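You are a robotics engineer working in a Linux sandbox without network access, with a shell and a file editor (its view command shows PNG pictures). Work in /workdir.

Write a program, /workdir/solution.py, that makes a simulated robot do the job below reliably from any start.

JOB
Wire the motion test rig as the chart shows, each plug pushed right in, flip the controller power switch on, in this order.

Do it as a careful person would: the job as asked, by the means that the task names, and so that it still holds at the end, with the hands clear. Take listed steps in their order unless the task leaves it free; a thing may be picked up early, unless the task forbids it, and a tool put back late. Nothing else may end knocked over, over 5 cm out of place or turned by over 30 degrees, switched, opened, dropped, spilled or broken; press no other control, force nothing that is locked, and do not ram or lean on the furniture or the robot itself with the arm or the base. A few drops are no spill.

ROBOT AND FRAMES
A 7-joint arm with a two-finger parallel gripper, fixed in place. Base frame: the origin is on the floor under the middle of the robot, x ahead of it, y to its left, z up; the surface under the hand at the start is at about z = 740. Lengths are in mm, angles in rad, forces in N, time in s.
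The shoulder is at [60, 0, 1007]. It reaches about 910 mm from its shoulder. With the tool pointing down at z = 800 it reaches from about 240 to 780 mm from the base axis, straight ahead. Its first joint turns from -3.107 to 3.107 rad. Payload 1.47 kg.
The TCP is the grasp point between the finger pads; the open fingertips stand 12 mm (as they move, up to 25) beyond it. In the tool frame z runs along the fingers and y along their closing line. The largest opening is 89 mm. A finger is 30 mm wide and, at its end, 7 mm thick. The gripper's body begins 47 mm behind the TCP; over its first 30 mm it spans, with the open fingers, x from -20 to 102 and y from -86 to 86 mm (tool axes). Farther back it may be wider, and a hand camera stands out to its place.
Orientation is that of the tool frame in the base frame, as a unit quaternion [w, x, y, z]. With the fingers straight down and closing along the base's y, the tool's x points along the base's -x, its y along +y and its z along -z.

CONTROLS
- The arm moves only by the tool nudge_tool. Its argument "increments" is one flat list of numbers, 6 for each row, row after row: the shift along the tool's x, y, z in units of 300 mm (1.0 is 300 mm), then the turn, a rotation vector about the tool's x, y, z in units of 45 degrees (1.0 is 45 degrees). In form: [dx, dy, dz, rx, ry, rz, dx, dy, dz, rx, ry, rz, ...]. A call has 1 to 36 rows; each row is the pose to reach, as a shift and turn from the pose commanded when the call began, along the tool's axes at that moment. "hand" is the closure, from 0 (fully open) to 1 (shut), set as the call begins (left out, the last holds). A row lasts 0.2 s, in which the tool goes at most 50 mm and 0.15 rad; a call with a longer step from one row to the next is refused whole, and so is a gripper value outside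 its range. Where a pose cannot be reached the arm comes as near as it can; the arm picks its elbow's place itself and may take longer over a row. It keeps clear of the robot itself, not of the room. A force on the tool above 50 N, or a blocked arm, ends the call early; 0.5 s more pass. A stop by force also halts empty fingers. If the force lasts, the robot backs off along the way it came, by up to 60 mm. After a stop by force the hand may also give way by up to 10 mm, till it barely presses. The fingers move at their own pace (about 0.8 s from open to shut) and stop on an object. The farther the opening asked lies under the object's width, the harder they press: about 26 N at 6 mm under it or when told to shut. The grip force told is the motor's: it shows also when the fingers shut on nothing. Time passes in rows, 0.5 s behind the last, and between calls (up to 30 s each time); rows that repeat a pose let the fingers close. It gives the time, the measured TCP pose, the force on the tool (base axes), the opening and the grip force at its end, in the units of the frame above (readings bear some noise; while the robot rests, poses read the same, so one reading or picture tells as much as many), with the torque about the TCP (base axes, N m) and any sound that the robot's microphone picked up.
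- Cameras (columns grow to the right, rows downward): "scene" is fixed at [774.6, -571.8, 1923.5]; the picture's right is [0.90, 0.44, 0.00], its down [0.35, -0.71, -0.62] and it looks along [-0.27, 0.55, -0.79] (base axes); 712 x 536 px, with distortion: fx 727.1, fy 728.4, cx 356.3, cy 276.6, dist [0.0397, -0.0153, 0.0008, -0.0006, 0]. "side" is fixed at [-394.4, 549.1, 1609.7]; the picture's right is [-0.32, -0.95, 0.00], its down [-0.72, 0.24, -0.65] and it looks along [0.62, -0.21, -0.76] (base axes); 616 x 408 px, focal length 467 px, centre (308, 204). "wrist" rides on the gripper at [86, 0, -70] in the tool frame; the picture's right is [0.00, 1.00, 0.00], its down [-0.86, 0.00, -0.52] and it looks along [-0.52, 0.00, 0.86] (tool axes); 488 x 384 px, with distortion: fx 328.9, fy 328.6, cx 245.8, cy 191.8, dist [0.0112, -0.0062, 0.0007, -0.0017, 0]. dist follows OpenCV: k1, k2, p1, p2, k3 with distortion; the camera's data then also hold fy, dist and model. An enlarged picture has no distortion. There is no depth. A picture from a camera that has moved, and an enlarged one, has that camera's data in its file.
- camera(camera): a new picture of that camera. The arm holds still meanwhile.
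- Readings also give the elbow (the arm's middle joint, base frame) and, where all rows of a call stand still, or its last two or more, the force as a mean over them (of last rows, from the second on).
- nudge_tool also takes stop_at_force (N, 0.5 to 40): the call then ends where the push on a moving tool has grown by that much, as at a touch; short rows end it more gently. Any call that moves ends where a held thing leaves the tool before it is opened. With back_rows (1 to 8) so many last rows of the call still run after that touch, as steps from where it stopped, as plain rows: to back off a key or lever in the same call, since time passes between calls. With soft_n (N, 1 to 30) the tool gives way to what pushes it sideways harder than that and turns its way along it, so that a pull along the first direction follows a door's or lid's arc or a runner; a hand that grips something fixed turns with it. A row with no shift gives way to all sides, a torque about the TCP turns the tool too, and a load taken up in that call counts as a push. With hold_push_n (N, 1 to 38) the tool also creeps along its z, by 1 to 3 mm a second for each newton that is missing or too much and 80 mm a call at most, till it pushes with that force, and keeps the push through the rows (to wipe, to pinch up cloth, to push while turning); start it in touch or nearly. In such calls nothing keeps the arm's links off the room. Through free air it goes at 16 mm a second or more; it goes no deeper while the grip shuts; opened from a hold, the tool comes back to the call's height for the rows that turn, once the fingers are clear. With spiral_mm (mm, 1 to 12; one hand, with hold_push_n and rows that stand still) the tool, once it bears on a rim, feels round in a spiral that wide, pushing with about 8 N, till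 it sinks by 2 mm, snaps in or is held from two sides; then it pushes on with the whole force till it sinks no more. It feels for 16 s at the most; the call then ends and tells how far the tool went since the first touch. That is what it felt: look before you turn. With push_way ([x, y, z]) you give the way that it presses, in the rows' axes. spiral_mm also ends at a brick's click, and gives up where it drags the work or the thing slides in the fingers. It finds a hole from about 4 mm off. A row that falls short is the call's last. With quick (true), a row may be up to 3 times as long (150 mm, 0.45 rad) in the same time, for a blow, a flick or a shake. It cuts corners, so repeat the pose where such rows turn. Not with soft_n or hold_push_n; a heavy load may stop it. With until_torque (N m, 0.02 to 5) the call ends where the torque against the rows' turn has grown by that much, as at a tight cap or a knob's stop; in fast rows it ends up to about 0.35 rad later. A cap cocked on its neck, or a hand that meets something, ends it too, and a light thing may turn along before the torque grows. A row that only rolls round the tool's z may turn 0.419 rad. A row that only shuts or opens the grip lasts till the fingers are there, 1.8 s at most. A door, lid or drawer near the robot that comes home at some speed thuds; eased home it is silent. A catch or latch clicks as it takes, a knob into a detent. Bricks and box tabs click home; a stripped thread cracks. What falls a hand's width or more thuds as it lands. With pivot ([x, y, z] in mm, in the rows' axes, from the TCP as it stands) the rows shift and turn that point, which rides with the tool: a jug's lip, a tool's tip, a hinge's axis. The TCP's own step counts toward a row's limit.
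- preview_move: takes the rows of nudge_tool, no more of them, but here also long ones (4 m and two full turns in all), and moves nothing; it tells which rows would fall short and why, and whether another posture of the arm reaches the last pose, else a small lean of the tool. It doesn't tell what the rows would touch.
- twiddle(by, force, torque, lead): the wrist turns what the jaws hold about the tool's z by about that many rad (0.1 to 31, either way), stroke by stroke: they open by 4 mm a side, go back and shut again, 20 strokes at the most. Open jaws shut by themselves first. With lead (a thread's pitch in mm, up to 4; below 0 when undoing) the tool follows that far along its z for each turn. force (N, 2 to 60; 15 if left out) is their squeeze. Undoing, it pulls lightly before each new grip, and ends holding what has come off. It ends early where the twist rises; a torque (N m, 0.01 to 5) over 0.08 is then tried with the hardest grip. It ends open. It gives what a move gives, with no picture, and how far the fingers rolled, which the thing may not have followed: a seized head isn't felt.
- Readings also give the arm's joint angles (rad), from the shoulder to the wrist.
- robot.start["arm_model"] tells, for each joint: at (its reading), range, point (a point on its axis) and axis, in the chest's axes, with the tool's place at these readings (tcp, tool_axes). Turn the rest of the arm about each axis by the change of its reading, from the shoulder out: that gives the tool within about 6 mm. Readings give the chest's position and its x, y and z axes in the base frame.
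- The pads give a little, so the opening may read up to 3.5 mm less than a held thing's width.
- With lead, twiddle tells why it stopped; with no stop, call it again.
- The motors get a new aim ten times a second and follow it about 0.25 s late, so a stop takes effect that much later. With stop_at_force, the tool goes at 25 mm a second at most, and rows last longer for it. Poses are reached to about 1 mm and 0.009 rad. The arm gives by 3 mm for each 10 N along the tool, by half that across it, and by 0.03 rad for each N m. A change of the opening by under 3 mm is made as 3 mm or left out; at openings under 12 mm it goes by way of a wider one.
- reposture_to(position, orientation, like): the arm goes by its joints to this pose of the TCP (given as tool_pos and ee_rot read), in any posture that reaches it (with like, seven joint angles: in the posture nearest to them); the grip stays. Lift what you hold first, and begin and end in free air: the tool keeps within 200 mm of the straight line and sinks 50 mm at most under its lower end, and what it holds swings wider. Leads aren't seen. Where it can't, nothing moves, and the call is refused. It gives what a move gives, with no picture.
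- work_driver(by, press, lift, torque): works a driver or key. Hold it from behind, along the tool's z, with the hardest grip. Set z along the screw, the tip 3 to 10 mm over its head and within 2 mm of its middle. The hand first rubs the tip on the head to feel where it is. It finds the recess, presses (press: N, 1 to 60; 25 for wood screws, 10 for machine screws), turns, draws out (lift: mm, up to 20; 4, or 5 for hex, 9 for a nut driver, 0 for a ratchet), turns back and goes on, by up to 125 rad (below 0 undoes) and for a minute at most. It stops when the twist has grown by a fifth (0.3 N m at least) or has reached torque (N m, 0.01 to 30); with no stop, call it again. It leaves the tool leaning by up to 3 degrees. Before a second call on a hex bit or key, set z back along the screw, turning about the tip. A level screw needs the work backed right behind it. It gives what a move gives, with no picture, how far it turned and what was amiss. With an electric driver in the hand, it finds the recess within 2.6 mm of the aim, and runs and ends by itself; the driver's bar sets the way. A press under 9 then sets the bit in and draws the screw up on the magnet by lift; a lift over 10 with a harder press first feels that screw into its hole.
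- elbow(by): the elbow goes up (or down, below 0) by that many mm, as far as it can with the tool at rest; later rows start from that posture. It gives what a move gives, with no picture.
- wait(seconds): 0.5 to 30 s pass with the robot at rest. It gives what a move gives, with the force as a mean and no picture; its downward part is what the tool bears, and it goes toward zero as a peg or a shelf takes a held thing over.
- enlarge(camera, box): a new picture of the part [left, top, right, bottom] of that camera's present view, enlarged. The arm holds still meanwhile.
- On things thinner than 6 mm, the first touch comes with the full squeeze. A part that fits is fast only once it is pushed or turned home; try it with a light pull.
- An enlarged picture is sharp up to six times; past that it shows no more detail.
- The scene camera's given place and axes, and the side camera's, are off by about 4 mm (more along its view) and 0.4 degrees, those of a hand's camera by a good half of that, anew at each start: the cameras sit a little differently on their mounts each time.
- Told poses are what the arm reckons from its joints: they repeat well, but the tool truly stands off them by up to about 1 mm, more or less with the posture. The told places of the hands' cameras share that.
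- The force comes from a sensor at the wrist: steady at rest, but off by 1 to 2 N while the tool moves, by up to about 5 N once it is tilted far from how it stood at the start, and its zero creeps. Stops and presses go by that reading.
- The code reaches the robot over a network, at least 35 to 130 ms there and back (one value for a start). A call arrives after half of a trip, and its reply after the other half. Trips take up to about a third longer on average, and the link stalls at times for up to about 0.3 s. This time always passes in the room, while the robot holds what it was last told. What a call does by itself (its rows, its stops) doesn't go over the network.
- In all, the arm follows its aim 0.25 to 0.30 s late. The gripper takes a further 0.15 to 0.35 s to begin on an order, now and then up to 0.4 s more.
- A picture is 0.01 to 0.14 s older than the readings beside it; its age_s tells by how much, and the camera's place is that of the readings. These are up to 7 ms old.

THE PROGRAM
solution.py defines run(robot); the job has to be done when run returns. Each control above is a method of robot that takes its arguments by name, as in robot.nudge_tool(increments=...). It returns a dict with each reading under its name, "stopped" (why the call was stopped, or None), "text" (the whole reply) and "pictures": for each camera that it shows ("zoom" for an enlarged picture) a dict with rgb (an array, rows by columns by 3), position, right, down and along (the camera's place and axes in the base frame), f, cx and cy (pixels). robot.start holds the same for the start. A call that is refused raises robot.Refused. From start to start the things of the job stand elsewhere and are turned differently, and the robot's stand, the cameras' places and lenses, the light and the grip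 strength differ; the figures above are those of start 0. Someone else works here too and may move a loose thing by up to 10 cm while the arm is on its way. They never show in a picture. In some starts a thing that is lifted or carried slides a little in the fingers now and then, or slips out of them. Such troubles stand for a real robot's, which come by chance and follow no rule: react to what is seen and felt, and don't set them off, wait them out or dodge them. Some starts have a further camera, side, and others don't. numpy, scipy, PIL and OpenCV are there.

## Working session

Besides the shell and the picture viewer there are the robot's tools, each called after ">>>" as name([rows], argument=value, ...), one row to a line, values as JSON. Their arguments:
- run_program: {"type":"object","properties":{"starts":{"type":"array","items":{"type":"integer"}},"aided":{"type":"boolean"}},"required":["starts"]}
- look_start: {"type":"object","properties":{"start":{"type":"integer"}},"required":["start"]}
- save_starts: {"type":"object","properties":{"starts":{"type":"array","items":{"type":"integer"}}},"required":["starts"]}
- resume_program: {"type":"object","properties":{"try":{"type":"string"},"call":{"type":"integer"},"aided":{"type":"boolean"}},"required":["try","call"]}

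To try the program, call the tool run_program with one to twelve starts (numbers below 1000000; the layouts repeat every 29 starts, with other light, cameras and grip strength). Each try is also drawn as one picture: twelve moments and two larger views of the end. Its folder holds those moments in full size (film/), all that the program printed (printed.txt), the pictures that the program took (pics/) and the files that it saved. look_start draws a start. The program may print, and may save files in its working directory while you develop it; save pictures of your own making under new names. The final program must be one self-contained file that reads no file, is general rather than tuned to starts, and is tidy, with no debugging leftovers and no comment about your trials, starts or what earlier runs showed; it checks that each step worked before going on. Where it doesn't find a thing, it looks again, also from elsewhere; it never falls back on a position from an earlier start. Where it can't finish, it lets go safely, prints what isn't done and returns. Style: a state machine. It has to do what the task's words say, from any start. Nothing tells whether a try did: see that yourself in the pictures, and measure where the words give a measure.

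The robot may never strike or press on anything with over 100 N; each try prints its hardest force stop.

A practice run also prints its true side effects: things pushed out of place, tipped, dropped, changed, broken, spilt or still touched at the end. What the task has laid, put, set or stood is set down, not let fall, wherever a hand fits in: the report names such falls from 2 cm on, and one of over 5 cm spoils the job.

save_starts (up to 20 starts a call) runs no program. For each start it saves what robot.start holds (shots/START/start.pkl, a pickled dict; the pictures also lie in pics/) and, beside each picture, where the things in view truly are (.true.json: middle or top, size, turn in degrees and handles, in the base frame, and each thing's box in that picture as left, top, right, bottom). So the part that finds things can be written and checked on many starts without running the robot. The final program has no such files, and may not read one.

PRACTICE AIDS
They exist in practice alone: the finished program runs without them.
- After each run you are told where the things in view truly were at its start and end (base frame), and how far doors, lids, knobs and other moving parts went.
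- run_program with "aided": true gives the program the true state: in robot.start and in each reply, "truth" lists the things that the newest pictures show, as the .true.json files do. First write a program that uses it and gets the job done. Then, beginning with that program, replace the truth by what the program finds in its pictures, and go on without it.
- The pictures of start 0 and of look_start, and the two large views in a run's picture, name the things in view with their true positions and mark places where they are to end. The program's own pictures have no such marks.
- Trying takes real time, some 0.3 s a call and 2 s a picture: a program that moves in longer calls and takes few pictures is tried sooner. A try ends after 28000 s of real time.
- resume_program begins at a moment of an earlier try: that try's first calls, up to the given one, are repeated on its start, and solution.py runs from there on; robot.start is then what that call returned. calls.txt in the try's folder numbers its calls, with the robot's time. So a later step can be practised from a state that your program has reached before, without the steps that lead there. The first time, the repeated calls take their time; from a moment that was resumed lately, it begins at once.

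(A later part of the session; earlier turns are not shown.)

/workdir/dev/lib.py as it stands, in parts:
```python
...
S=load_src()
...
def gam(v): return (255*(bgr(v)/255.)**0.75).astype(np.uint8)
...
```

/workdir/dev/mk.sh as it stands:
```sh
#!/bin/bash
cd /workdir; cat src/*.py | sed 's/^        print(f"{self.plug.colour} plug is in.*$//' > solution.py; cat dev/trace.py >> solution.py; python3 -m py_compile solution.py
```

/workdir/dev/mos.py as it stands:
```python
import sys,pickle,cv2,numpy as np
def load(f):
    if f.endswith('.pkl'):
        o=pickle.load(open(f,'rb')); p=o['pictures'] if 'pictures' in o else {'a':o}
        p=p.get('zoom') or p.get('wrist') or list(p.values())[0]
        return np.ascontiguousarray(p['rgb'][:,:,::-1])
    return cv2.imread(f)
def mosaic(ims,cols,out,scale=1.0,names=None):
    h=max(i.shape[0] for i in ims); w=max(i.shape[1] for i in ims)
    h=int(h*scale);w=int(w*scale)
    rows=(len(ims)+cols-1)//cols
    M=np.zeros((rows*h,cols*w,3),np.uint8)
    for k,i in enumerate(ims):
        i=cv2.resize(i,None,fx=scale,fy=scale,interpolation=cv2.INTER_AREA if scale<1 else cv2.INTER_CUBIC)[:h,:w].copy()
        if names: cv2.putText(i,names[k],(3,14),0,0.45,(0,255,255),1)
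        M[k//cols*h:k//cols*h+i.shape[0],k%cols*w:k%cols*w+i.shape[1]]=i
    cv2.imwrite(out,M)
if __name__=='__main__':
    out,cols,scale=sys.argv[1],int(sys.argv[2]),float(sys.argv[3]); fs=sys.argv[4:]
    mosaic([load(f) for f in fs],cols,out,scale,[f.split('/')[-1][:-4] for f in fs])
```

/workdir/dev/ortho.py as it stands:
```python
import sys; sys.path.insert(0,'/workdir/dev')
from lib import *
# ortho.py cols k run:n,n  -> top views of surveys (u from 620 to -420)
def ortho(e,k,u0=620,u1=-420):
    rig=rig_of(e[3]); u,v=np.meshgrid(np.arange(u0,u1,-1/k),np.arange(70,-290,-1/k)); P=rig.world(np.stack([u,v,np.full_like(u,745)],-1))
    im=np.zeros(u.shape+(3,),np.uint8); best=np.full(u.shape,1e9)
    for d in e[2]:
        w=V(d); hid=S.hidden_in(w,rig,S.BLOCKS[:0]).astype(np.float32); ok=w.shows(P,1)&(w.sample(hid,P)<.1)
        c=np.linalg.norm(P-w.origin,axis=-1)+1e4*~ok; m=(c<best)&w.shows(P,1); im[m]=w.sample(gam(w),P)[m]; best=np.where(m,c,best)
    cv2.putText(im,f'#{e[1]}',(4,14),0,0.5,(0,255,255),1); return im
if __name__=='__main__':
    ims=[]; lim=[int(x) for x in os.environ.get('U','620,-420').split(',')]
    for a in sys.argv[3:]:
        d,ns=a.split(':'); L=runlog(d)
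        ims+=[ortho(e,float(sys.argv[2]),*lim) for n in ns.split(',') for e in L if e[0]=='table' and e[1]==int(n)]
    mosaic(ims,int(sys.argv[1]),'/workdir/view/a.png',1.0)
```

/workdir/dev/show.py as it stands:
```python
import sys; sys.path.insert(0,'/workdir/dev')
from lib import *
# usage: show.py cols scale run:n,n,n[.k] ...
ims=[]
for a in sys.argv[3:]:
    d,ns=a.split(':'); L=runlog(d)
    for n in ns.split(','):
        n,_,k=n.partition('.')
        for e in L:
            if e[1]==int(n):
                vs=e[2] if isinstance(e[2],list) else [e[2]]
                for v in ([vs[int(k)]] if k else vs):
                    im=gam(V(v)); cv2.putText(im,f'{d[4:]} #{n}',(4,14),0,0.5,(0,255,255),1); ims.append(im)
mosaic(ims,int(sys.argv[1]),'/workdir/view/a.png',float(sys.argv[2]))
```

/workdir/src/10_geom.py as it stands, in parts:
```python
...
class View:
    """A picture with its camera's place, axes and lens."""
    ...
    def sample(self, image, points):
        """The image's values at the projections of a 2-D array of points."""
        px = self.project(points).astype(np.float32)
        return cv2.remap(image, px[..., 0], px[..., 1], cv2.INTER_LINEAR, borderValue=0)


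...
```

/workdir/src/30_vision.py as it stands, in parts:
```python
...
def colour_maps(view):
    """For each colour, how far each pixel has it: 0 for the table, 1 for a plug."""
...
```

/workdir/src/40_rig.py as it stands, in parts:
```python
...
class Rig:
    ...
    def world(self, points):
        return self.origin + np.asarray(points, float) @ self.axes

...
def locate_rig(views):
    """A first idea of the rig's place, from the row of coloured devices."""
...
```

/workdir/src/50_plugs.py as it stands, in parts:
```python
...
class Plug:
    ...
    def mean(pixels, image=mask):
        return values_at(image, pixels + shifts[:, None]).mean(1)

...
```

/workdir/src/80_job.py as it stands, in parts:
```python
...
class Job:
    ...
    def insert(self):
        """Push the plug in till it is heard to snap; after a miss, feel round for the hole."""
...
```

View /workdir/view/a.png

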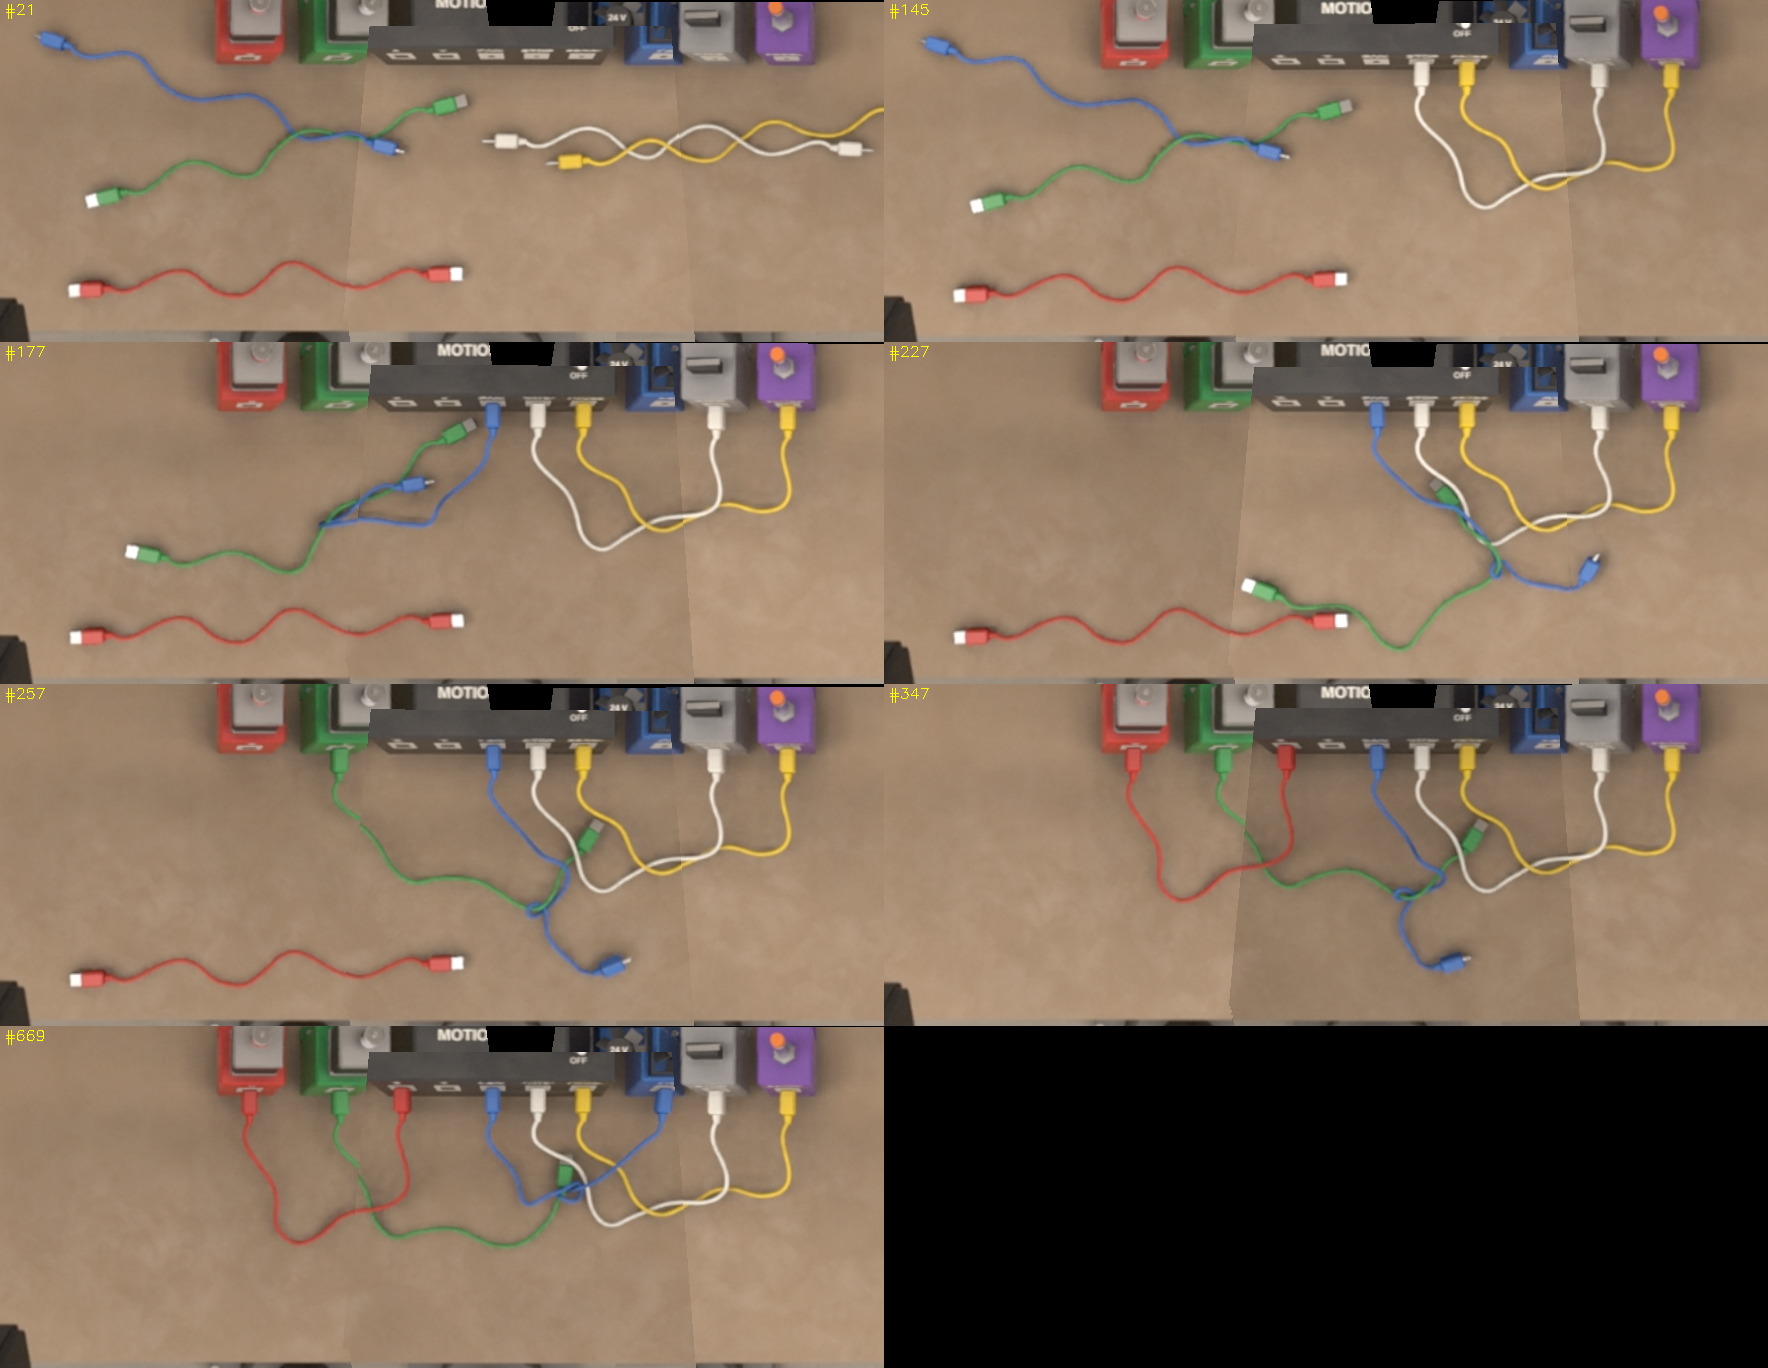

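```bash
cd /workdir; grep -o 'table #[0-9]*' runs/023_start91/log.txt | tr -d 'table #' | tr '\n' ' '; U=600,-330 python3 dev/ortho.py 2 0.95 023_start91:21,142,174,206,252,310,472,740 ; grep -B2 -A3 '50 N\|more than' runs/023_start91/log.txt | cut -c1-200 | head -20
```

```text
21 23 52 54 82 84 111 113 145 147 178 180 208 210 230 232 252 254 272 274 310 312 373 375 401 403 429 431 450 452 472 474 504 506 533 535 560 562 590 592 619 621 652 654 683 685 740 742 775 777      slideplan ([95.0, -195.0], 'plug', [100.0, -193.0], 'by', [11.0, -28.0])
     #607 STOP stopped in row 13: the force on the tool changed by as much as was ask  F [0.4, 0.4, 0.5] z 777.7 w 0.0
     #609 STOP stopped in row 3: the force on the tool passed its limit at 50 N (the   F [-0.1, 0.6, 1.2] z 778.1 w 0.0
#611 1154s survey 
     table #619 b(177,-148,62|1.21) g(92,-197,-25|1.27) g(334,-138,123|1.20)
#619 1165s choose 
```

View /workdir/view/a.png

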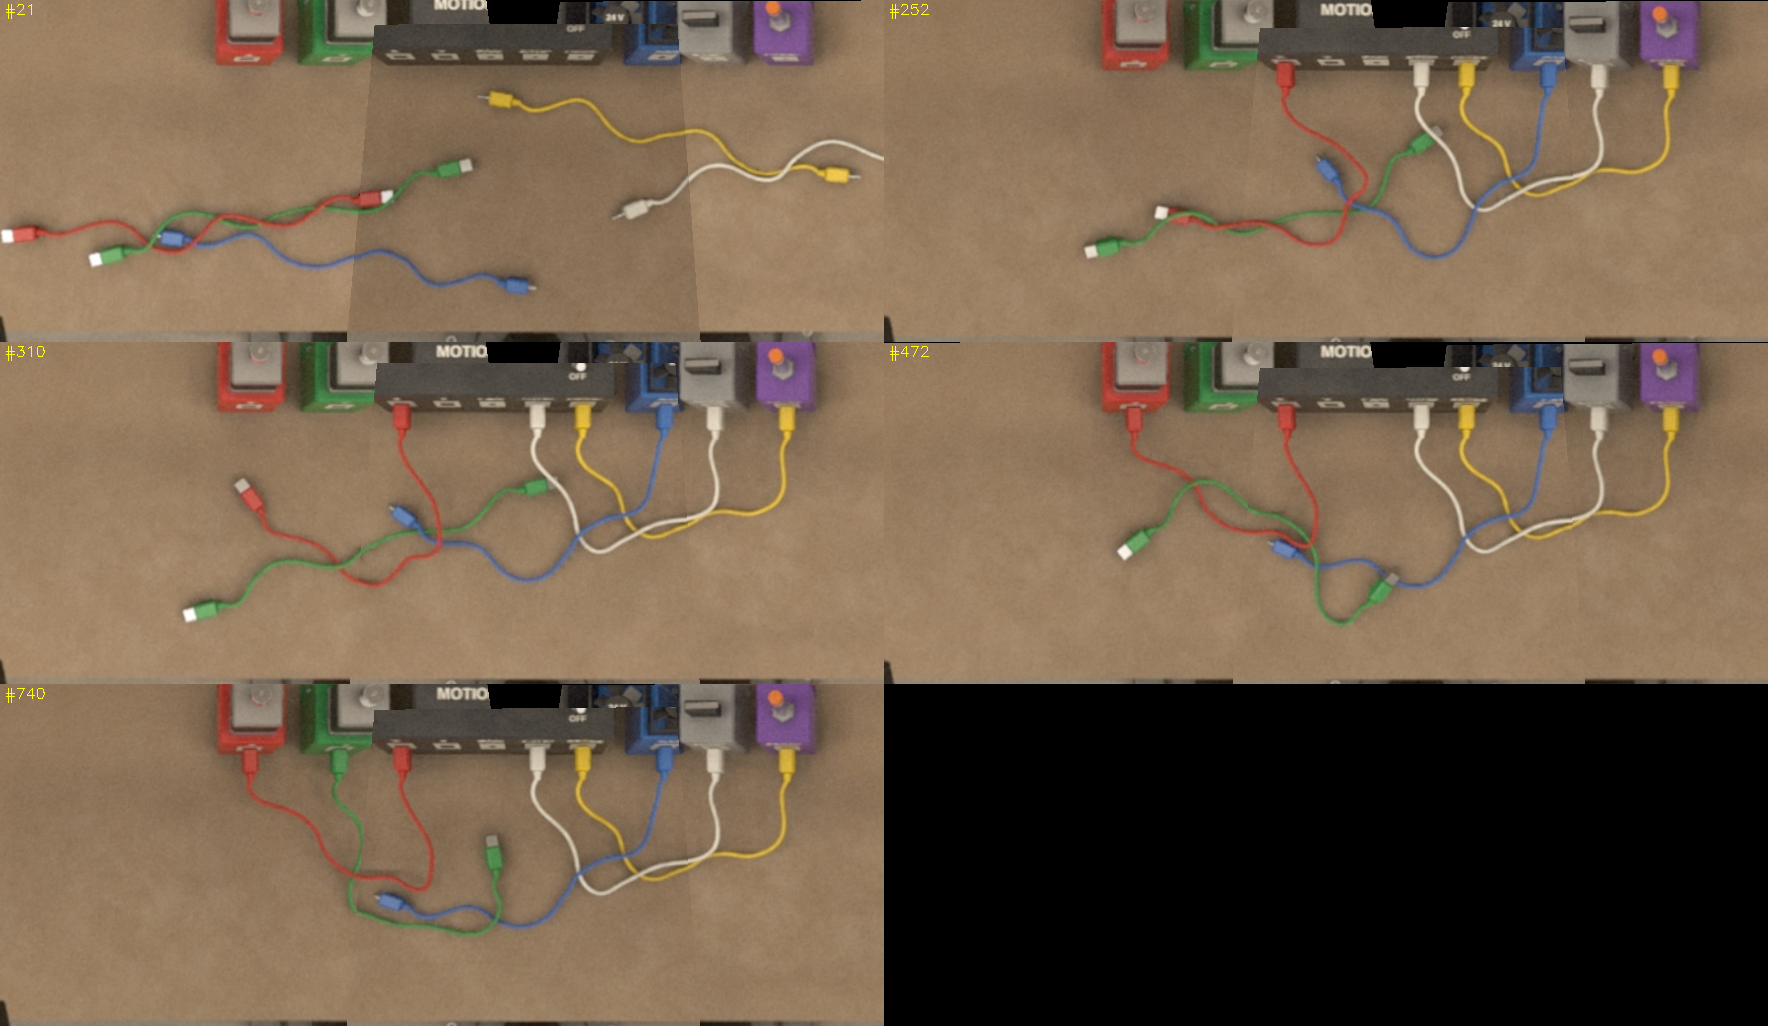

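```bash
cd /workdir; sed -n '/^#310 .*aim/,/^#373 .*choose/p' runs/023_start91/log.txt | cut -c1-200 | grep -v STOP;  sed -n '/^#472 .*aim/,/^#504 .*choose/p' runs/023_start91/log.txt | cut -c1-200; grep -o 'held #[0-9]*' runs/023_start91/log.txt | tr -d 'held #' | tr '\n' ' '; cat dev/s1.py
```

```text
#310 581s aim ('green', 'controller Y', 1.25)
     table #312 g(36,-81,-77|1.14)
#312 586s grip {'p': 0.0, 'r': 0.0, 'o': 26, 's': 5, 'l': np.float64(1.8), 'c': 0.0}
#318 598s lift 14.8
#319 600s carry 
#321 606s check_hold 
     held #322 [20.3, 0.0, 20.3] d [0.5, 0.5, 0.6] roll 0.01 pitch 0.0 d -0.003 q 0.73 w 15.2
#322 606s insert 
     push 38 soft from 14.7 False face-socket [-0.5, -14.3, -0.6] F [3.7, -2.9, -0.2] w 15.2 tilt [0.003, -0.003, -0.005]
     push 2 soft from 14.3 False face-socket [-0.5, -14.2, -0.6] F [3.0, -2.3, 0.0] w 15.2 tilt [0.003, -0.003, -0.007]
#329 617s back_off 
#331 621s check_hold 
     held #332 [20.7, 0.5, 20.9] d [-0.0, -0.6, -0.2] roll 0.0 pitch 0.0 d 0.003 q 0.74 w 14.8
#332 621s insert 
     push 34 spiral from 14.8 False face-socket [-0.2, -14.3, 0.2] F [3.3, -2.4, -1.2] w 14.8 tilt [0.006, 0.0, -0.005]
#338 643s back_off 
#340 647s check_hold 
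     held #341 [20.7, -0.1, 20.7] d [0.3, 0.2, 0.3] roll -0.0 pitch 0.0 d 0.015 q 0.73 w 14.8
#341 647s insert 
     #347   the tool went since the first touch: [1.3, 0.9, 0.0] F [-6.8, 0.0, -0.4] z 799.0 w 14.8
     push 34 spiral from 12.3 False face-socket [0.0, -9.9, -0.0] F [4.8, -4.8, -0.4] w 14.8 tilt [0.002, 0.012, 0.001]
     push 38 soft from 9.9 False face-socket [-0.0, -9.3, -0.0] F [6.4, -4.8, -0.6] w 15.2 tilt [0.002, 0.012, 0.004]
     push 2 soft from 9.3 False face-socket [-0.1, -8.9, -0.4] F [5.2, -3.2, -1.0] w 15.2 tilt [0.001, 0.013, 0.005]
#349 666s back_off 
#351 670s check_hold 
     held #352 [21.0, 0.1, 21.0] d [-0.4, -0.0, -0.1] roll -0.01 pitch 0.0 d 0.014 q 0.73 w 15.2
#352 670s insert 
     #356   the tool went since the first touch: [2.1, 4.2, -1.2] F [-5.5, -0.6, 1.2] z 797.3 w 14.8
     push 34 spiral from 16.1 False face-socket [-0.0, -11.3, -1.6] F [3.5, -4.3, 1.2] w 14.8 tilt [-0.0, 0.006, 0.004]
     push 38 soft from 11.3 False face-socket [-0.0, -10.8, -1.6] F [4.7, -4.7, -0.2] w 14.8 tilt [0.003, 0.008, 0.005]
     push 2 soft from 10.8 False face-socket [-0.1, -10.6, -1.5] F [4.7, -1.8, -0.6] w 15.2 tilt [0.001, 0.009, 0.004]
#358 689s back_off 
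#360 692s lay_aside 
#365 707s survey 
     table #373 b(191,-162,43|0.97) g(91,-197,-9|1.20) g(385,-210,105|1.19) r(333,-94,39|1.32)
#373 719s choose 
#472 901s aim ('green', 'controller Y', 1.29)
     table #474 g(79,-192,-38|1.04)
#474 905s grip {'p': 0.0, 'r': 0.0, 'o': 26, 's': 5, 'l': np.float64(1.8), 'c': 0.0}
#485 925s slide 
     slideplan ([80.0, -193.0], 'plug', [80.0, -193.0], 'by', [11.0, -28.0])
     #492 STOP stopped in row 13: the force on the tool changed by as much as was ask  F [0.6, 0.5, 1.3] z 778.8 w 0.0
     #494 STOP stopped in row 4: the force on the tool changed by as much as was aske  F [1.1, 0.7, 2.1] z 777.8 w 0.0
#496 944s survey 
     table #504 b(176,-148,61|1.18) g(77,-204,-44|1.27) g(334,-138,122|1.21)
#504 956s choose 
35 66 94 125 159 192 286 296 322 332 341 352 413 665 695 705 712 721 754 789 import sys,time; sys.path.insert(0,'/workdir/dev')
from lib import *
# s1.py run:call,call -> grasp / slide plans for every loose plug of a logged survey
ims=[]
for a in sys.argv[1:]:
    d,ns=a.split(':'); L=runlog(d); K=S.Kinematics(pickle.load(open(f"/workdir/shots/{int(d.split('start')[1])%29}/start.pkl",'rb')))
    for n in ns.split(','):
        e=[e for e in L if e[0]=='table' and e[1]==int(n)][0]; rig=rig_of(e[3]); t0=time.time()
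        T=S.Table([V(v) for v in e[2]],rig,e[4]); t1=time.time(); k=1.3; im=draw_table(T,k); px=lambda P:(np.array([680,110])-rig.local(P)[...,:2])*k
        for c,P in T.cords.items():
            for p in px(P[P[:,2]>749]).astype(int): cv2.circle(im,tuple(p),1,(255,255,0),-1)
        pairs=S.pairings(T); F=S.Forecast(T,pairs); out=[]
        for p,s in pairs:
            g=S.plan_grasp(K,T,p,s) if p.score>.9 else None; o='%s:%s F%.1f'%(s.split()[-1],'-' if g is None else '%.1f'%g.cost,F.cost(s,F.filled))
            if g is None:
                sl=S.plan_slide(K,T,p,s,[])
                if sl:
                    pr,sh=sl; poly(im,px(pr.target.face+np.array([(15,7,0),(15,-7,0),(-15,-7,0),(-15,7,0)])@S.turn(S.UP,pr.target.heading).T),(0,165,255)); dots(im,px(np.array([p.middle])),(255,255,255)); [dots(im,px(np.array([t.face])),(255,0,255)) for t in T.trace(p)]; poly(im,px(np.array([pr.target.face,pr.target.face+sh])),(0,165,255),False)
                o+=' slide '+str(sl and (rig.axes@sl[1]).round()[:2])
            out.append(o)
        print(d,n,'%.1fs %.1fs'%(t1-t0,time.time()-t1),' | '.join(out)); ims.append(im[60:520,200:1350])
mosaic(ims,2,'/workdir/view/a.png',0.85)
```

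```bash
cd /workdir; ls runs/023_start91 | head; sed -n '322,329p;478,484p' runs/023_start91/calls.txt | cut -c1-330;  sed -n '/^#322 .*insert/,/^#329/p' runs/023_start91/log.txt | cut -c1-200; python3 dev/show.py 4 0.9 023_start91:322,474,506,535
```

```text
calls.txt
data.pkl
film
film.png
log.txt
pics
printed.txt
solution.py
322 606.3 s enlarge
323 609.8 s nudge_tool
324 610.7 s nudge_tool
325 611.6 s nudge_tool
326 612.5 s nudge_tool
327 614.4 s nudge_tool
328 615.3 s nudge_tool
329 617.3 s nudge_tool
478 915.0 s nudge_tool
479 915.8 s nudge_tool
480 916.7 s nudge_tool
481 918.8 s nudge_tool
482 920.2 s nudge_tool
483 921.5 s nudge_tool
484 923.0 s nudge_tool
#322 606s insert 
     #327 STOP stopped in row 6: the force on the tool changed by as much as was aske  F [-1.2, 1.6, -0.5] z 798.6 w 15.2
     push 38 soft from 14.7 False face-socket [-0.5, -14.3, -0.6] F [3.7, -2.9, -0.2] w 15.2 tilt [0.003, -0.003, -0.005]
     push 2 soft from 14.3 False face-socket [-0.5, -14.2, -0.6] F [3.0, -2.3, 0.0] w 15.2 tilt [0.003, -0.003, -0.007]
#329 617s back_off 
```

View /workdir/view/a.png

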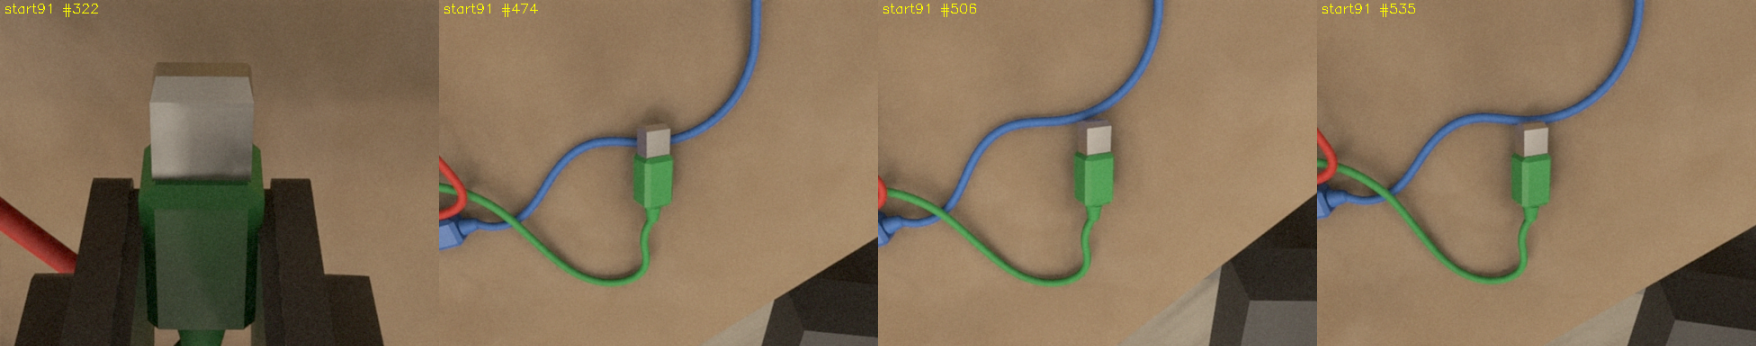

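```bash
cd /workdir; cat dev/res.py; cat > solution.py <<'E'
import numpy as np
def run(robot):
    s=robot.start; print(s['text'][-900:])
    r=robot.nudge_tool(increments=[0.]*66,hold_push_n=38,push_way=[1,0,0],soft_n=3); print('---',r['text'][:1200])
    r=robot.preview_move(increments=[10/300,0,0,0,0,0,20/300,0,0,0,0,0]); print('---',r['text'][:700])
E
```

```text
# usage: res.py RUN CALL [experiment.py] -> solution.py that resumes at a survey table's call
import sys; sys.path.insert(0,'/workdir/dev')
from lib import *; import subprocess,base64
run,call=sys.argv[1],int(sys.argv[2]); L=runlog(run)
e=[e for e in L if e[0]=='table' and e[1]<=call][-1]; v=V(e[2][0])
s=int(run.split('start')[1]); st=pickle.load(open(f'/workdir/shots/{s%29}/start.pkl','rb'))
nom=S.View(st['pictures']['wrist']); P0,R0=S.pose_of(st); P,R=v.tool
mount=np.r_[(v.origin-P)@R-(nom.origin-P0)@R0, S.rotvec((v.axes@R).T@(nom.axes@R0))]
first=V([e for e in L if e[0]=='table'][0][2][0])
w={k:x for k,x in st['pictures']['wrist'].items() if k!='rgb'}; w.update(f=first.focal[0],fy=first.focal[1],cx=first.centre[0],cy=first.centre[1],dist=first.dist.tolist())
base={k:st[k] for k in('arm_model','chest position','chest axes','tool_pos','ee_rot')}
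blob=base64.b64encode(pickle.dumps((base,w,tuple(first.size),e[3],e[4],mount))).decode()
print('mount',mount.round(4),'filled',e[4])
subprocess.run('/workdir/dev/mk.sh')
open('/workdir/solution.py','a').write(f'''
import base64
def _make(spy):
    base,w,size,rig,filled,mount=pickle.loads(base64.b64decode("{blob}")); now=spy.start
    w['rgb']=np.zeros((size[1],size[0],3),np.uint8); spy.start=dict(now,**base); spy.start['pictures']={{'wrist':w}}
    job=Job(spy); job.arm.reply=spy._r.wait(seconds=0.5); job.arm.resync(); job.arm.mount=mount
    job.rig=Rig(rig['origin'],rig['heading'],rig['sockets']); job.filled=filled; _N[0]={call}+1
    return job,_first(job)
def _first(job): return job.survey
'''+(open(sys.argv[3]).read() if sys.argv[3:] else ''))
```

>>> resume_program(try="023_start91", call=327)

```text
start 91: the program ran to its end; ended at 615 s after 2 calls; force stops 0; side effects: rig green b is still touched; picture: runs/024_start91/film.png
truly, at the start (base frame, mm): red lead middle [36.0, 542.0, 746.0]; red plug middle [-101.0, 667.0, 747.0], turned 51.0 degrees; red plug middle [186.0, 434.0, 747.0], turned -129.0 degrees; green lead middle [106.0, 491.0, 747.0]; green plug middle [-52.0, 587.0, 747.0], turned 59.0 degrees; green plug middle [266.0, 397.0, 747.0], turned -121.0 degrees; blue lead middle [118.0, 408.0, 743.0]; blue plug middle [7.0, 555.0, 747.0], turned 37.0 degrees; blue plug middle [228.0, 262.0, 747.0], turned -143.0 degrees; white lead middle [530.0, 142.0, 744.0]; white plug middle [370.0, 233.0, 747.0], turned 68.0 degrees; white plug middle [672.0, 23.0, 747.0], turned -136.0 degrees; yellow lead middle [451.0, 260.0, 743.0]; yellow plug middle [352.0, 415.0, 747.0], turned 36.0 degrees; yellow plug middle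 [551.0, 104.0, 747.0], turned -141.0 degrees; controller power switch middle [448.0, 405.0, 818.0], turned to -0.0 degrees (shut 0.0, open 50.0)
truly, at the end (base frame, mm): red lead middle [196.0, 441.0, 759.0]; red plug middle [129.0, 563.0, 747.0], turned -9.0 degrees; red plug middle [304.0, 500.0, 778.0], turned -45.0 degrees; green lead middle [173.0, 444.0, 754.0]; green plug middle [8.0, 515.0, 747.0], turned 61.0 degrees; green plug middle [328.0, 461.0, 778.0], turned -45.0 degrees; blue lead middle [325.0, 318.0, 753.0]; blue plug middle [202.0, 434.0, 747.0], turned 29.0 degrees; blue plug middle [484.0, 318.0, 778.0], turned -45.0 degrees; white lead middle [409.0, 274.0, 759.0]; white plug middle [398.0, 407.0, 778.0], turned -45.0 degrees; white plug middle [539.0, 266.0, 778.0], turned -45.0 degrees; yellow lead middle [453.0, 238.0, 758.0]; yellow plug middle [429.0, 376.0, 778.0], turned -45.0 degrees; yellow plug middle [588.0, 217.0, 778.0], turned -45.0 degrees; wiring chart middle [654.0, 575.0, 873.0], turned -53.0 degrees
truly, parts that move: controller power switch turns from 0 (shut) to 50 (open) degrees: -0 at the start, -0 to -0 on the way, -0 at the end
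time: 614.4
tool_pos: [320.7, 452.8, 798.7]
ee_rot: [0.002, 0.925, 0.381, -0.004]
ft_force: [-1.2, 1.6, -0.5]
moment: [-0.05, 0.02, 0.05]
gripper_width: 15.2
finger_force: 27.8
joint angles: [3.063, -1.447, -1.552, 1.906, -1.442, 1.552, 1.045]
elbow: [354.0, 30.0, 1044.0]
out of reach, approached as far as the arm can: row 6 (row 6: joint 1 at its end (1 is at the shoulder); short by 3.0 mm and 0.017 rad)
joints allow a turn about the tool's z of: [1.92, -4.014]
chest position: [0.1, -0.0, 1007.2]
chest axes: [[1.0, 0.0, 0.0], [0.0, 1.0, 0.0], [0.0, 0.0, 1.0]]
stopped in row 6: the force on the tool changed by as much as was asked; the commanded pose now lies on the row's line, as far along as the tool got
--- time: 615.2
tool_pos: [320.7, 453.1, 798.5]
ee_rot: [0.002, 0.925, 0.38, -0.002]
ft_force: [-5.0, 0.8, -0.6]
moment: [-0.03, 0.08, 0.11]
gripper_width: 15.2
finger_force: 27.8
joint angles: [3.065, -1.443, -1.553, 1.908, -1.443, 1.55, 1.049]
elbow: [353.9, 30.0, 1045.2]
out of reach, approached as far as the arm can: row 1 (row 1: joint 1 at its end (1 is at the shoulder); short by 0.0 mm and 0.0 rad)
joints allow a turn about the tool's z of: [1.92, -4.014]
chest position: [-0.0, -0.0, 1007.2]
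chest axes: [[1.0, 0.0, 0.0001], [0.0, 1.0, 0.0], [-0.0001, 0.0, 1.0]]
--- would fall short: row 1, 2 (row 1: joint 1 at its end (1 is at the shoulder); short by 10.0 mm and 0.0 rad; another posture of the arm reaches the last pose)
```

```bash
cd /workdir; cat > solution.py <<'E'
import numpy as np
def run(robot):
    r=robot.nudge_tool(increments=[-10/300,0,0,0,0,0,-20/300,0,0,0,0,0]); print(r['tool_pos'],r['joint angles'],r['elbow'])
    for by in (400,400,30):
        try:
            r=robot.elbow(by=by); print('---',r['text'][:700])
        except robot.Refused as e: print('refused',e)
E
```

```text
(no output)
```

>>> resume_program(try="023_start91", call=327)

```text
start 91: the program ran to its end; ended at 619 s after 4 calls; force stops 0; side effects: rig green b is still touched; picture: runs/025_start91/film.png
truly, at the start (base frame, mm): red lead middle [36.0, 542.0, 746.0]; red plug middle [-101.0, 667.0, 747.0], turned 51.0 degrees; red plug middle [186.0, 434.0, 747.0], turned -129.0 degrees; green lead middle [106.0, 491.0, 747.0]; green plug middle [-52.0, 587.0, 747.0], turned 59.0 degrees; green plug middle [266.0, 397.0, 747.0], turned -121.0 degrees; blue lead middle [118.0, 408.0, 743.0]; blue plug middle [7.0, 555.0, 747.0], turned 37.0 degrees; blue plug middle [228.0, 262.0, 747.0], turned -143.0 degrees; white lead middle [530.0, 142.0, 744.0]; white plug middle [370.0, 233.0, 747.0], turned 68.0 degrees; white plug middle [672.0, 23.0, 747.0], turned -136.0 degrees; yellow lead middle [451.0, 260.0, 743.0]; yellow plug middle [352.0, 415.0, 747.0], turned 36.0 degrees; yellow plug middle [551.0, 104.0, 747.0], turned -141.0 degrees; controller power switch middle [448.0, 405.0, 818.0], turned to -0.0 degrees (shut 0.0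, open 50.0)
truly, at the end (base frame, mm): red lead middle [196.0, 441.0, 759.0]; red plug middle [129.0, 563.0, 747.0], turned -9.0 degrees; red plug middle [304.0, 500.0, 778.0], turned -45.0 degrees; green lead middle [169.0, 438.0, 754.0]; green plug middle [8.0, 515.0, 747.0], turned 61.0 degrees; green plug middle [314.0, 446.0, 779.0], turned -46.0 degrees; blue lead middle [324.0, 316.0, 753.0]; blue plug middle [200.0, 430.0, 747.0], turned 24.0 degrees; blue plug middle [484.0, 318.0, 778.0], turned -45.0 degrees; white lead middle [409.0, 274.0, 759.0]; white plug middle [398.0, 407.0, 778.0], turned -45.0 degrees; white plug middle [539.0, 266.0, 778.0], turned -45.0 degrees; yellow lead middle [453.0, 238.0, 758.0]; yellow plug middle [429.0, 376.0, 778.0], turned -45.0 degrees; yellow plug middle [588.0, 217.0, 778.0], turned -45.0 degrees; controller power switch middle [448.0, 405.0, 818.0], turned to -0.0 degrees (shut 0.0, open 50.0)
truly, parts that move: controller power switch turns from 0 (shut) to 50 (open) degrees: -0 at the start, -0 to -0 on the way, -0 at the end
[306.5, 437.7, 798.7] [3.014, -1.44, -1.548, 1.99, -1.438, 1.541, 1.093] [354.9, 15.1, 1046.0]
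--- time: 616.8
tool_pos: [307.0, 438.3, 798.7]
ee_rot: [0.001, 0.927, 0.376, -0.002]
ft_force: [0.0, 0.2, -0.6]
moment: [-0.05, 0.0, 0.0]
gripper_width: 15.2
finger_force: 28.0
joint angles: [3.058, -1.014, -1.798, 2.012, -1.119, 1.164, 0.995]
elbow: [318.1, 29.9, 1152.0]
out of reach, approached as far as the arm can: row 1
chest position: [0.1, -0.0, 1007.2]
chest axes: [[1.0, 0.0, 0.0], [0.0, 1.0, 0.0], [0.0, 0.0, 1.0]]
--- time: 617.9
tool_pos: [306.8, 438.3, 798.8]
ee_rot: [0.001, 0.927, 0.376, -0.002]
ft_force: [0.0, 0.3, -0.4]
moment: [-0.06, 0.0, -0.01]
gripper_width: 15.2
finger_force: 27.5
joint angles: [3.058, -1.016, -1.798, 2.012, -1.121, 1.166, 0.997]
elbow: [318.9, 30.1, 1150.9]
out of reach, approached as far as the arm can: row 1
chest position: [0.1, -0.0, 1007.2]
chest axes: [[1.0, 0.0, 0.0], [0.0, 1.0, 0.0], [0.0, 0.0, 1.0]]
--- time: 618.8
tool_pos: [306.8, 438.3, 798.8]
ee_rot: [0.001, 0.927, 0.376, -0.002]
ft_force: [-0.1, 0.1, -0.8]
moment: [-0.03, -0.01, 0.0]
gripper_width: 15.2
finger_force: 28.2
joint angles: [3.058, -1.016, -1.798, 2.012, -1.121, 1.166, 0.997]
elbow: [318.9, 30.1, 1150.9]
out of reach, approached as far as the arm can: row 1
chest position: [0.1, -0.0, 1007.2]
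chest axes: [[1.0, 0.0, 0.0], [0.0, 1.0, 0.0], [0.0, 0.0, 1.0]]
```

```bash
cd /workdir; sed -n '/^#208 .*aim/,/^#252 .*choose/p;/^#450 .*aim/,/^#472 .*choose/p' runs/023_start91/log.txt | cut -c1-200 | sed 's/the force on the tool changed by as much as was.\{0,5\}//' ; ls runs/023_start91/pics | head -4; cat runs/023_start91/pics/$(ls runs/023_start91/pics | grep json | tail -1) | head -c 600; python3 dev/show.py 4 0.9 023_start91:210,232,431,452
```

```text
#208 388s aim ('blue', 'controller FAN', 0.88)
     table #210 b(242,-162,83|1.08)
#210 393s slide 
     slideplan ([242.0, -162.0], 'plug', [242.0, -162.0], 'by', [-120.0, -50.0])
     #217 STOP stopped in row 12:  F [0.2, 0.5, 0.7] z 777.6 w 0.0
     #219 STOP stopped in row 6:   F [0.1, -0.1, 0.0] z 776.1 w 0.0
#221 416s survey 
     table #230 b(231,-146,96|1.06) g(95,-108,-84|1.25) g(449,-207,101|1.17) r(415,-180,87|0.93)
#230 427s choose 
#230 427s aim ('blue', 'controller FAN', 1.06)
     table #232 b(231,-147,95|1.24)
#232 433s grip {'p': 0.0, 'r': -0.0, 'o': 24, 's': 5, 'l': np.float64(6.0), 'c': 1.5}
#237 444s lift 14.0
#238 446s carry 
     #240 STOP stopped in row 15:  F [-0.6, 4.5, -1.2] z 816.4 w 14.0
#240 453s let_go 
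     #241 STOP stopped in row 12:  F [-0.1, 2.9, 0.2] z 782.2 w 14.0
#244 460s survey 
     table #252 b(132,-108,39|1.31) g(364,-188,104|1.26) g(35,-80,-54|1.23) r(292,-156,77|0.78)
#252 471s choose 
#450 859s aim ('blue', 'controller FAN', 1.23)
     table #452 b(198,-131,42|1.04)
#452 864s grip {'p': 0.0, 'r': -0.0, 'o': 24, 's': 5, 'l': np.float64(6.0), 'c': 1.8}
#457 876s lift 14.8
#458 878s carry 
     #460 STOP stopped in row 5:   F [-0.9, 4.4, -0.8] z 817.3 w 14.4
#460 882s let_go 
     #461 STOP stopped in row 13:  F [-0.5, 3.3, 0.4] z 775.4 w 14.4
#464 890s survey 
     table #472 b(176,-148,62|1.18) g(76,-190,-38|1.29) g(333,-138,128|1.23)
#472 901s choose 
000_scene.json
000_scene.png
000_side.json
000_side.png
{"position": [147.2, 640.8, 1000.4], "right": [0.7077, -0.7065, 0.0011], "down": [-0.6933, -0.6942, 0.1934], "along": [-0.1359, -0.1376, -0.9811], "f": 1315.4, "cx": 7.0, "cy": 507.9, "age_s": 0.027}
```

View /workdir/view/a.png

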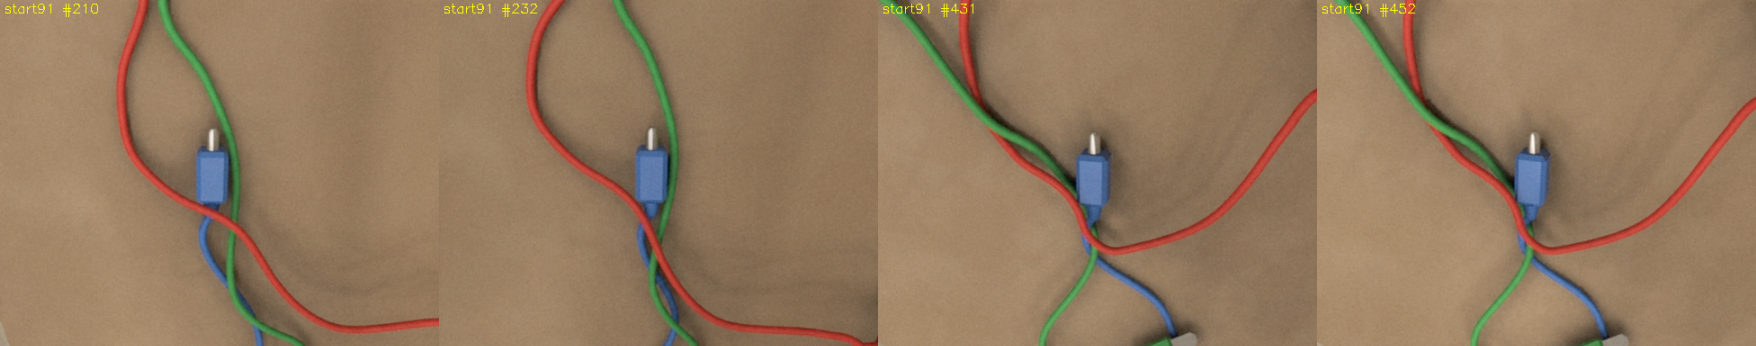

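```bash
cd /workdir; cat dev/order.py; cat > dev/all.py <<'E'
import sys,json; sys.path.insert(0,'/workdir/dev')
from lib import *
ims=[]
for s in map(int,sys.argv[1:]):
    st=pickle.load(open(f'/workdir/shots/{s}/start.pkl','rb')); views=[S.View(p) for k,p in st['pictures'].items() if k!='wrist']
    rig=S.locate_rig([S.View(p) for p in st['pictures'].values()]); k=0.62
    u,v=np.meshgrid(np.arange(600,-120,-1/k),np.arange(50,-270,-1/k)); P=rig.world(np.stack([u,v,np.full_like(u,743)],-1))
    ts=[w.sample(gam(w),P) for w in views]; sc=[(w.sample(S.colour_maps(w)['table'],P)).mean() for w in views]
    im=ts[int(np.argmax(sc))].copy(); cv2.putText(im,str(s),(4,16),0,0.6,(0,255,255),2); ims.append(im)
mosaic(ims,4,'/workdir/view/a.png',1.0)
E
python3 dev/all.py $(seq 0 28)
```

```text
import sys; sys.path.insert(0,'dev')
from lib import *; import json
# the greedy order on the true layouts, with a crude model of how the free end is dragged
U={n:u for e in S.CHART.values() for n,u in e}
for s in (map(int,sys.argv[1:]) if sys.argv[1:] else range(29)):
    st=pickle.load(open(f'shots/{s}/start.pkl','rb')); T={}
    for f in glob.glob(f'shots/{s}/pics/*.true.json'):
        J=json.load(open(f)); J=J if isinstance(J,list) else J.get('things',J)
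        for t in J: T[(t['name'],tuple(t['centre']))]=t
    T=list(T.values()); rig=truth_rig(T); rig.origin=rig.world([0,-30,0]); K=S.Kinematics(st)
    rig.sockets={n:rig.world([u,0,778]) for n,u in U.items()}
    P=[S.Plug(t['name'].split()[0],np.array(t['centre'])+9*S.level(np.radians(t['yaw']+90)),np.radians(t['yaw']+90),1.) for t in T if 'plug' in t['name']]
    filled=[]; out=[]
    while P:
        tb=S.Table.__new__(S.Table); tb.rig=rig; tb.filled=filled; tb.plugs=P; tb.cords={c:np.zeros((0,3)) for c in S.CHART}
        tb.blocks=np.vstack([S.BLOCKS]+[(U[n]-8,U[n]+8,-32,0,46) for n in filled])
        pairs=S.pairings(tb); o=[]; F=S.Forecast(tb,pairs)
        for p,n in pairs:
            g=S.plan_grasp(K,tb,p,n); h=F.cost(n,F.filled); o.append(((1.5 if g is None else .15*g.cost)+h,n,p,g,h-F.least(F.filled|{n})))
        if sys.argv[1:] and not filled: print('  ',' '.join('%s:%s(%d,%d,%d)%s'%(n.split()[-1],p.colour[0],*rig.local(p.middle)[:2],np.degrees(S.wrap(p.heading-rig.heading)),'!' if g is None else '%.1f'%g.cost) for c,n,p,g,h in o))
        c,n,p,g,h=min(o,key=lambda x:x[0]); filled=filled+[n]; P=[q for q in P if q is not p]
        for q in P:
            if q.colour==p.colour:
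                a=rig.world([U[n],-90,747]); d=np.linalg.norm(q.face-a)
                if d>290: q.face=a+(q.face-a)*290/d
        out.append(n.replace('controller ','').replace(' motor','m').replace('end ','').replace('bed ','')+('!' if g is None else '~' if g.cost>2.4 else '')+('(%.0f)'%h if h>1.0 else ''))
    print(s,' '.join(out))
```

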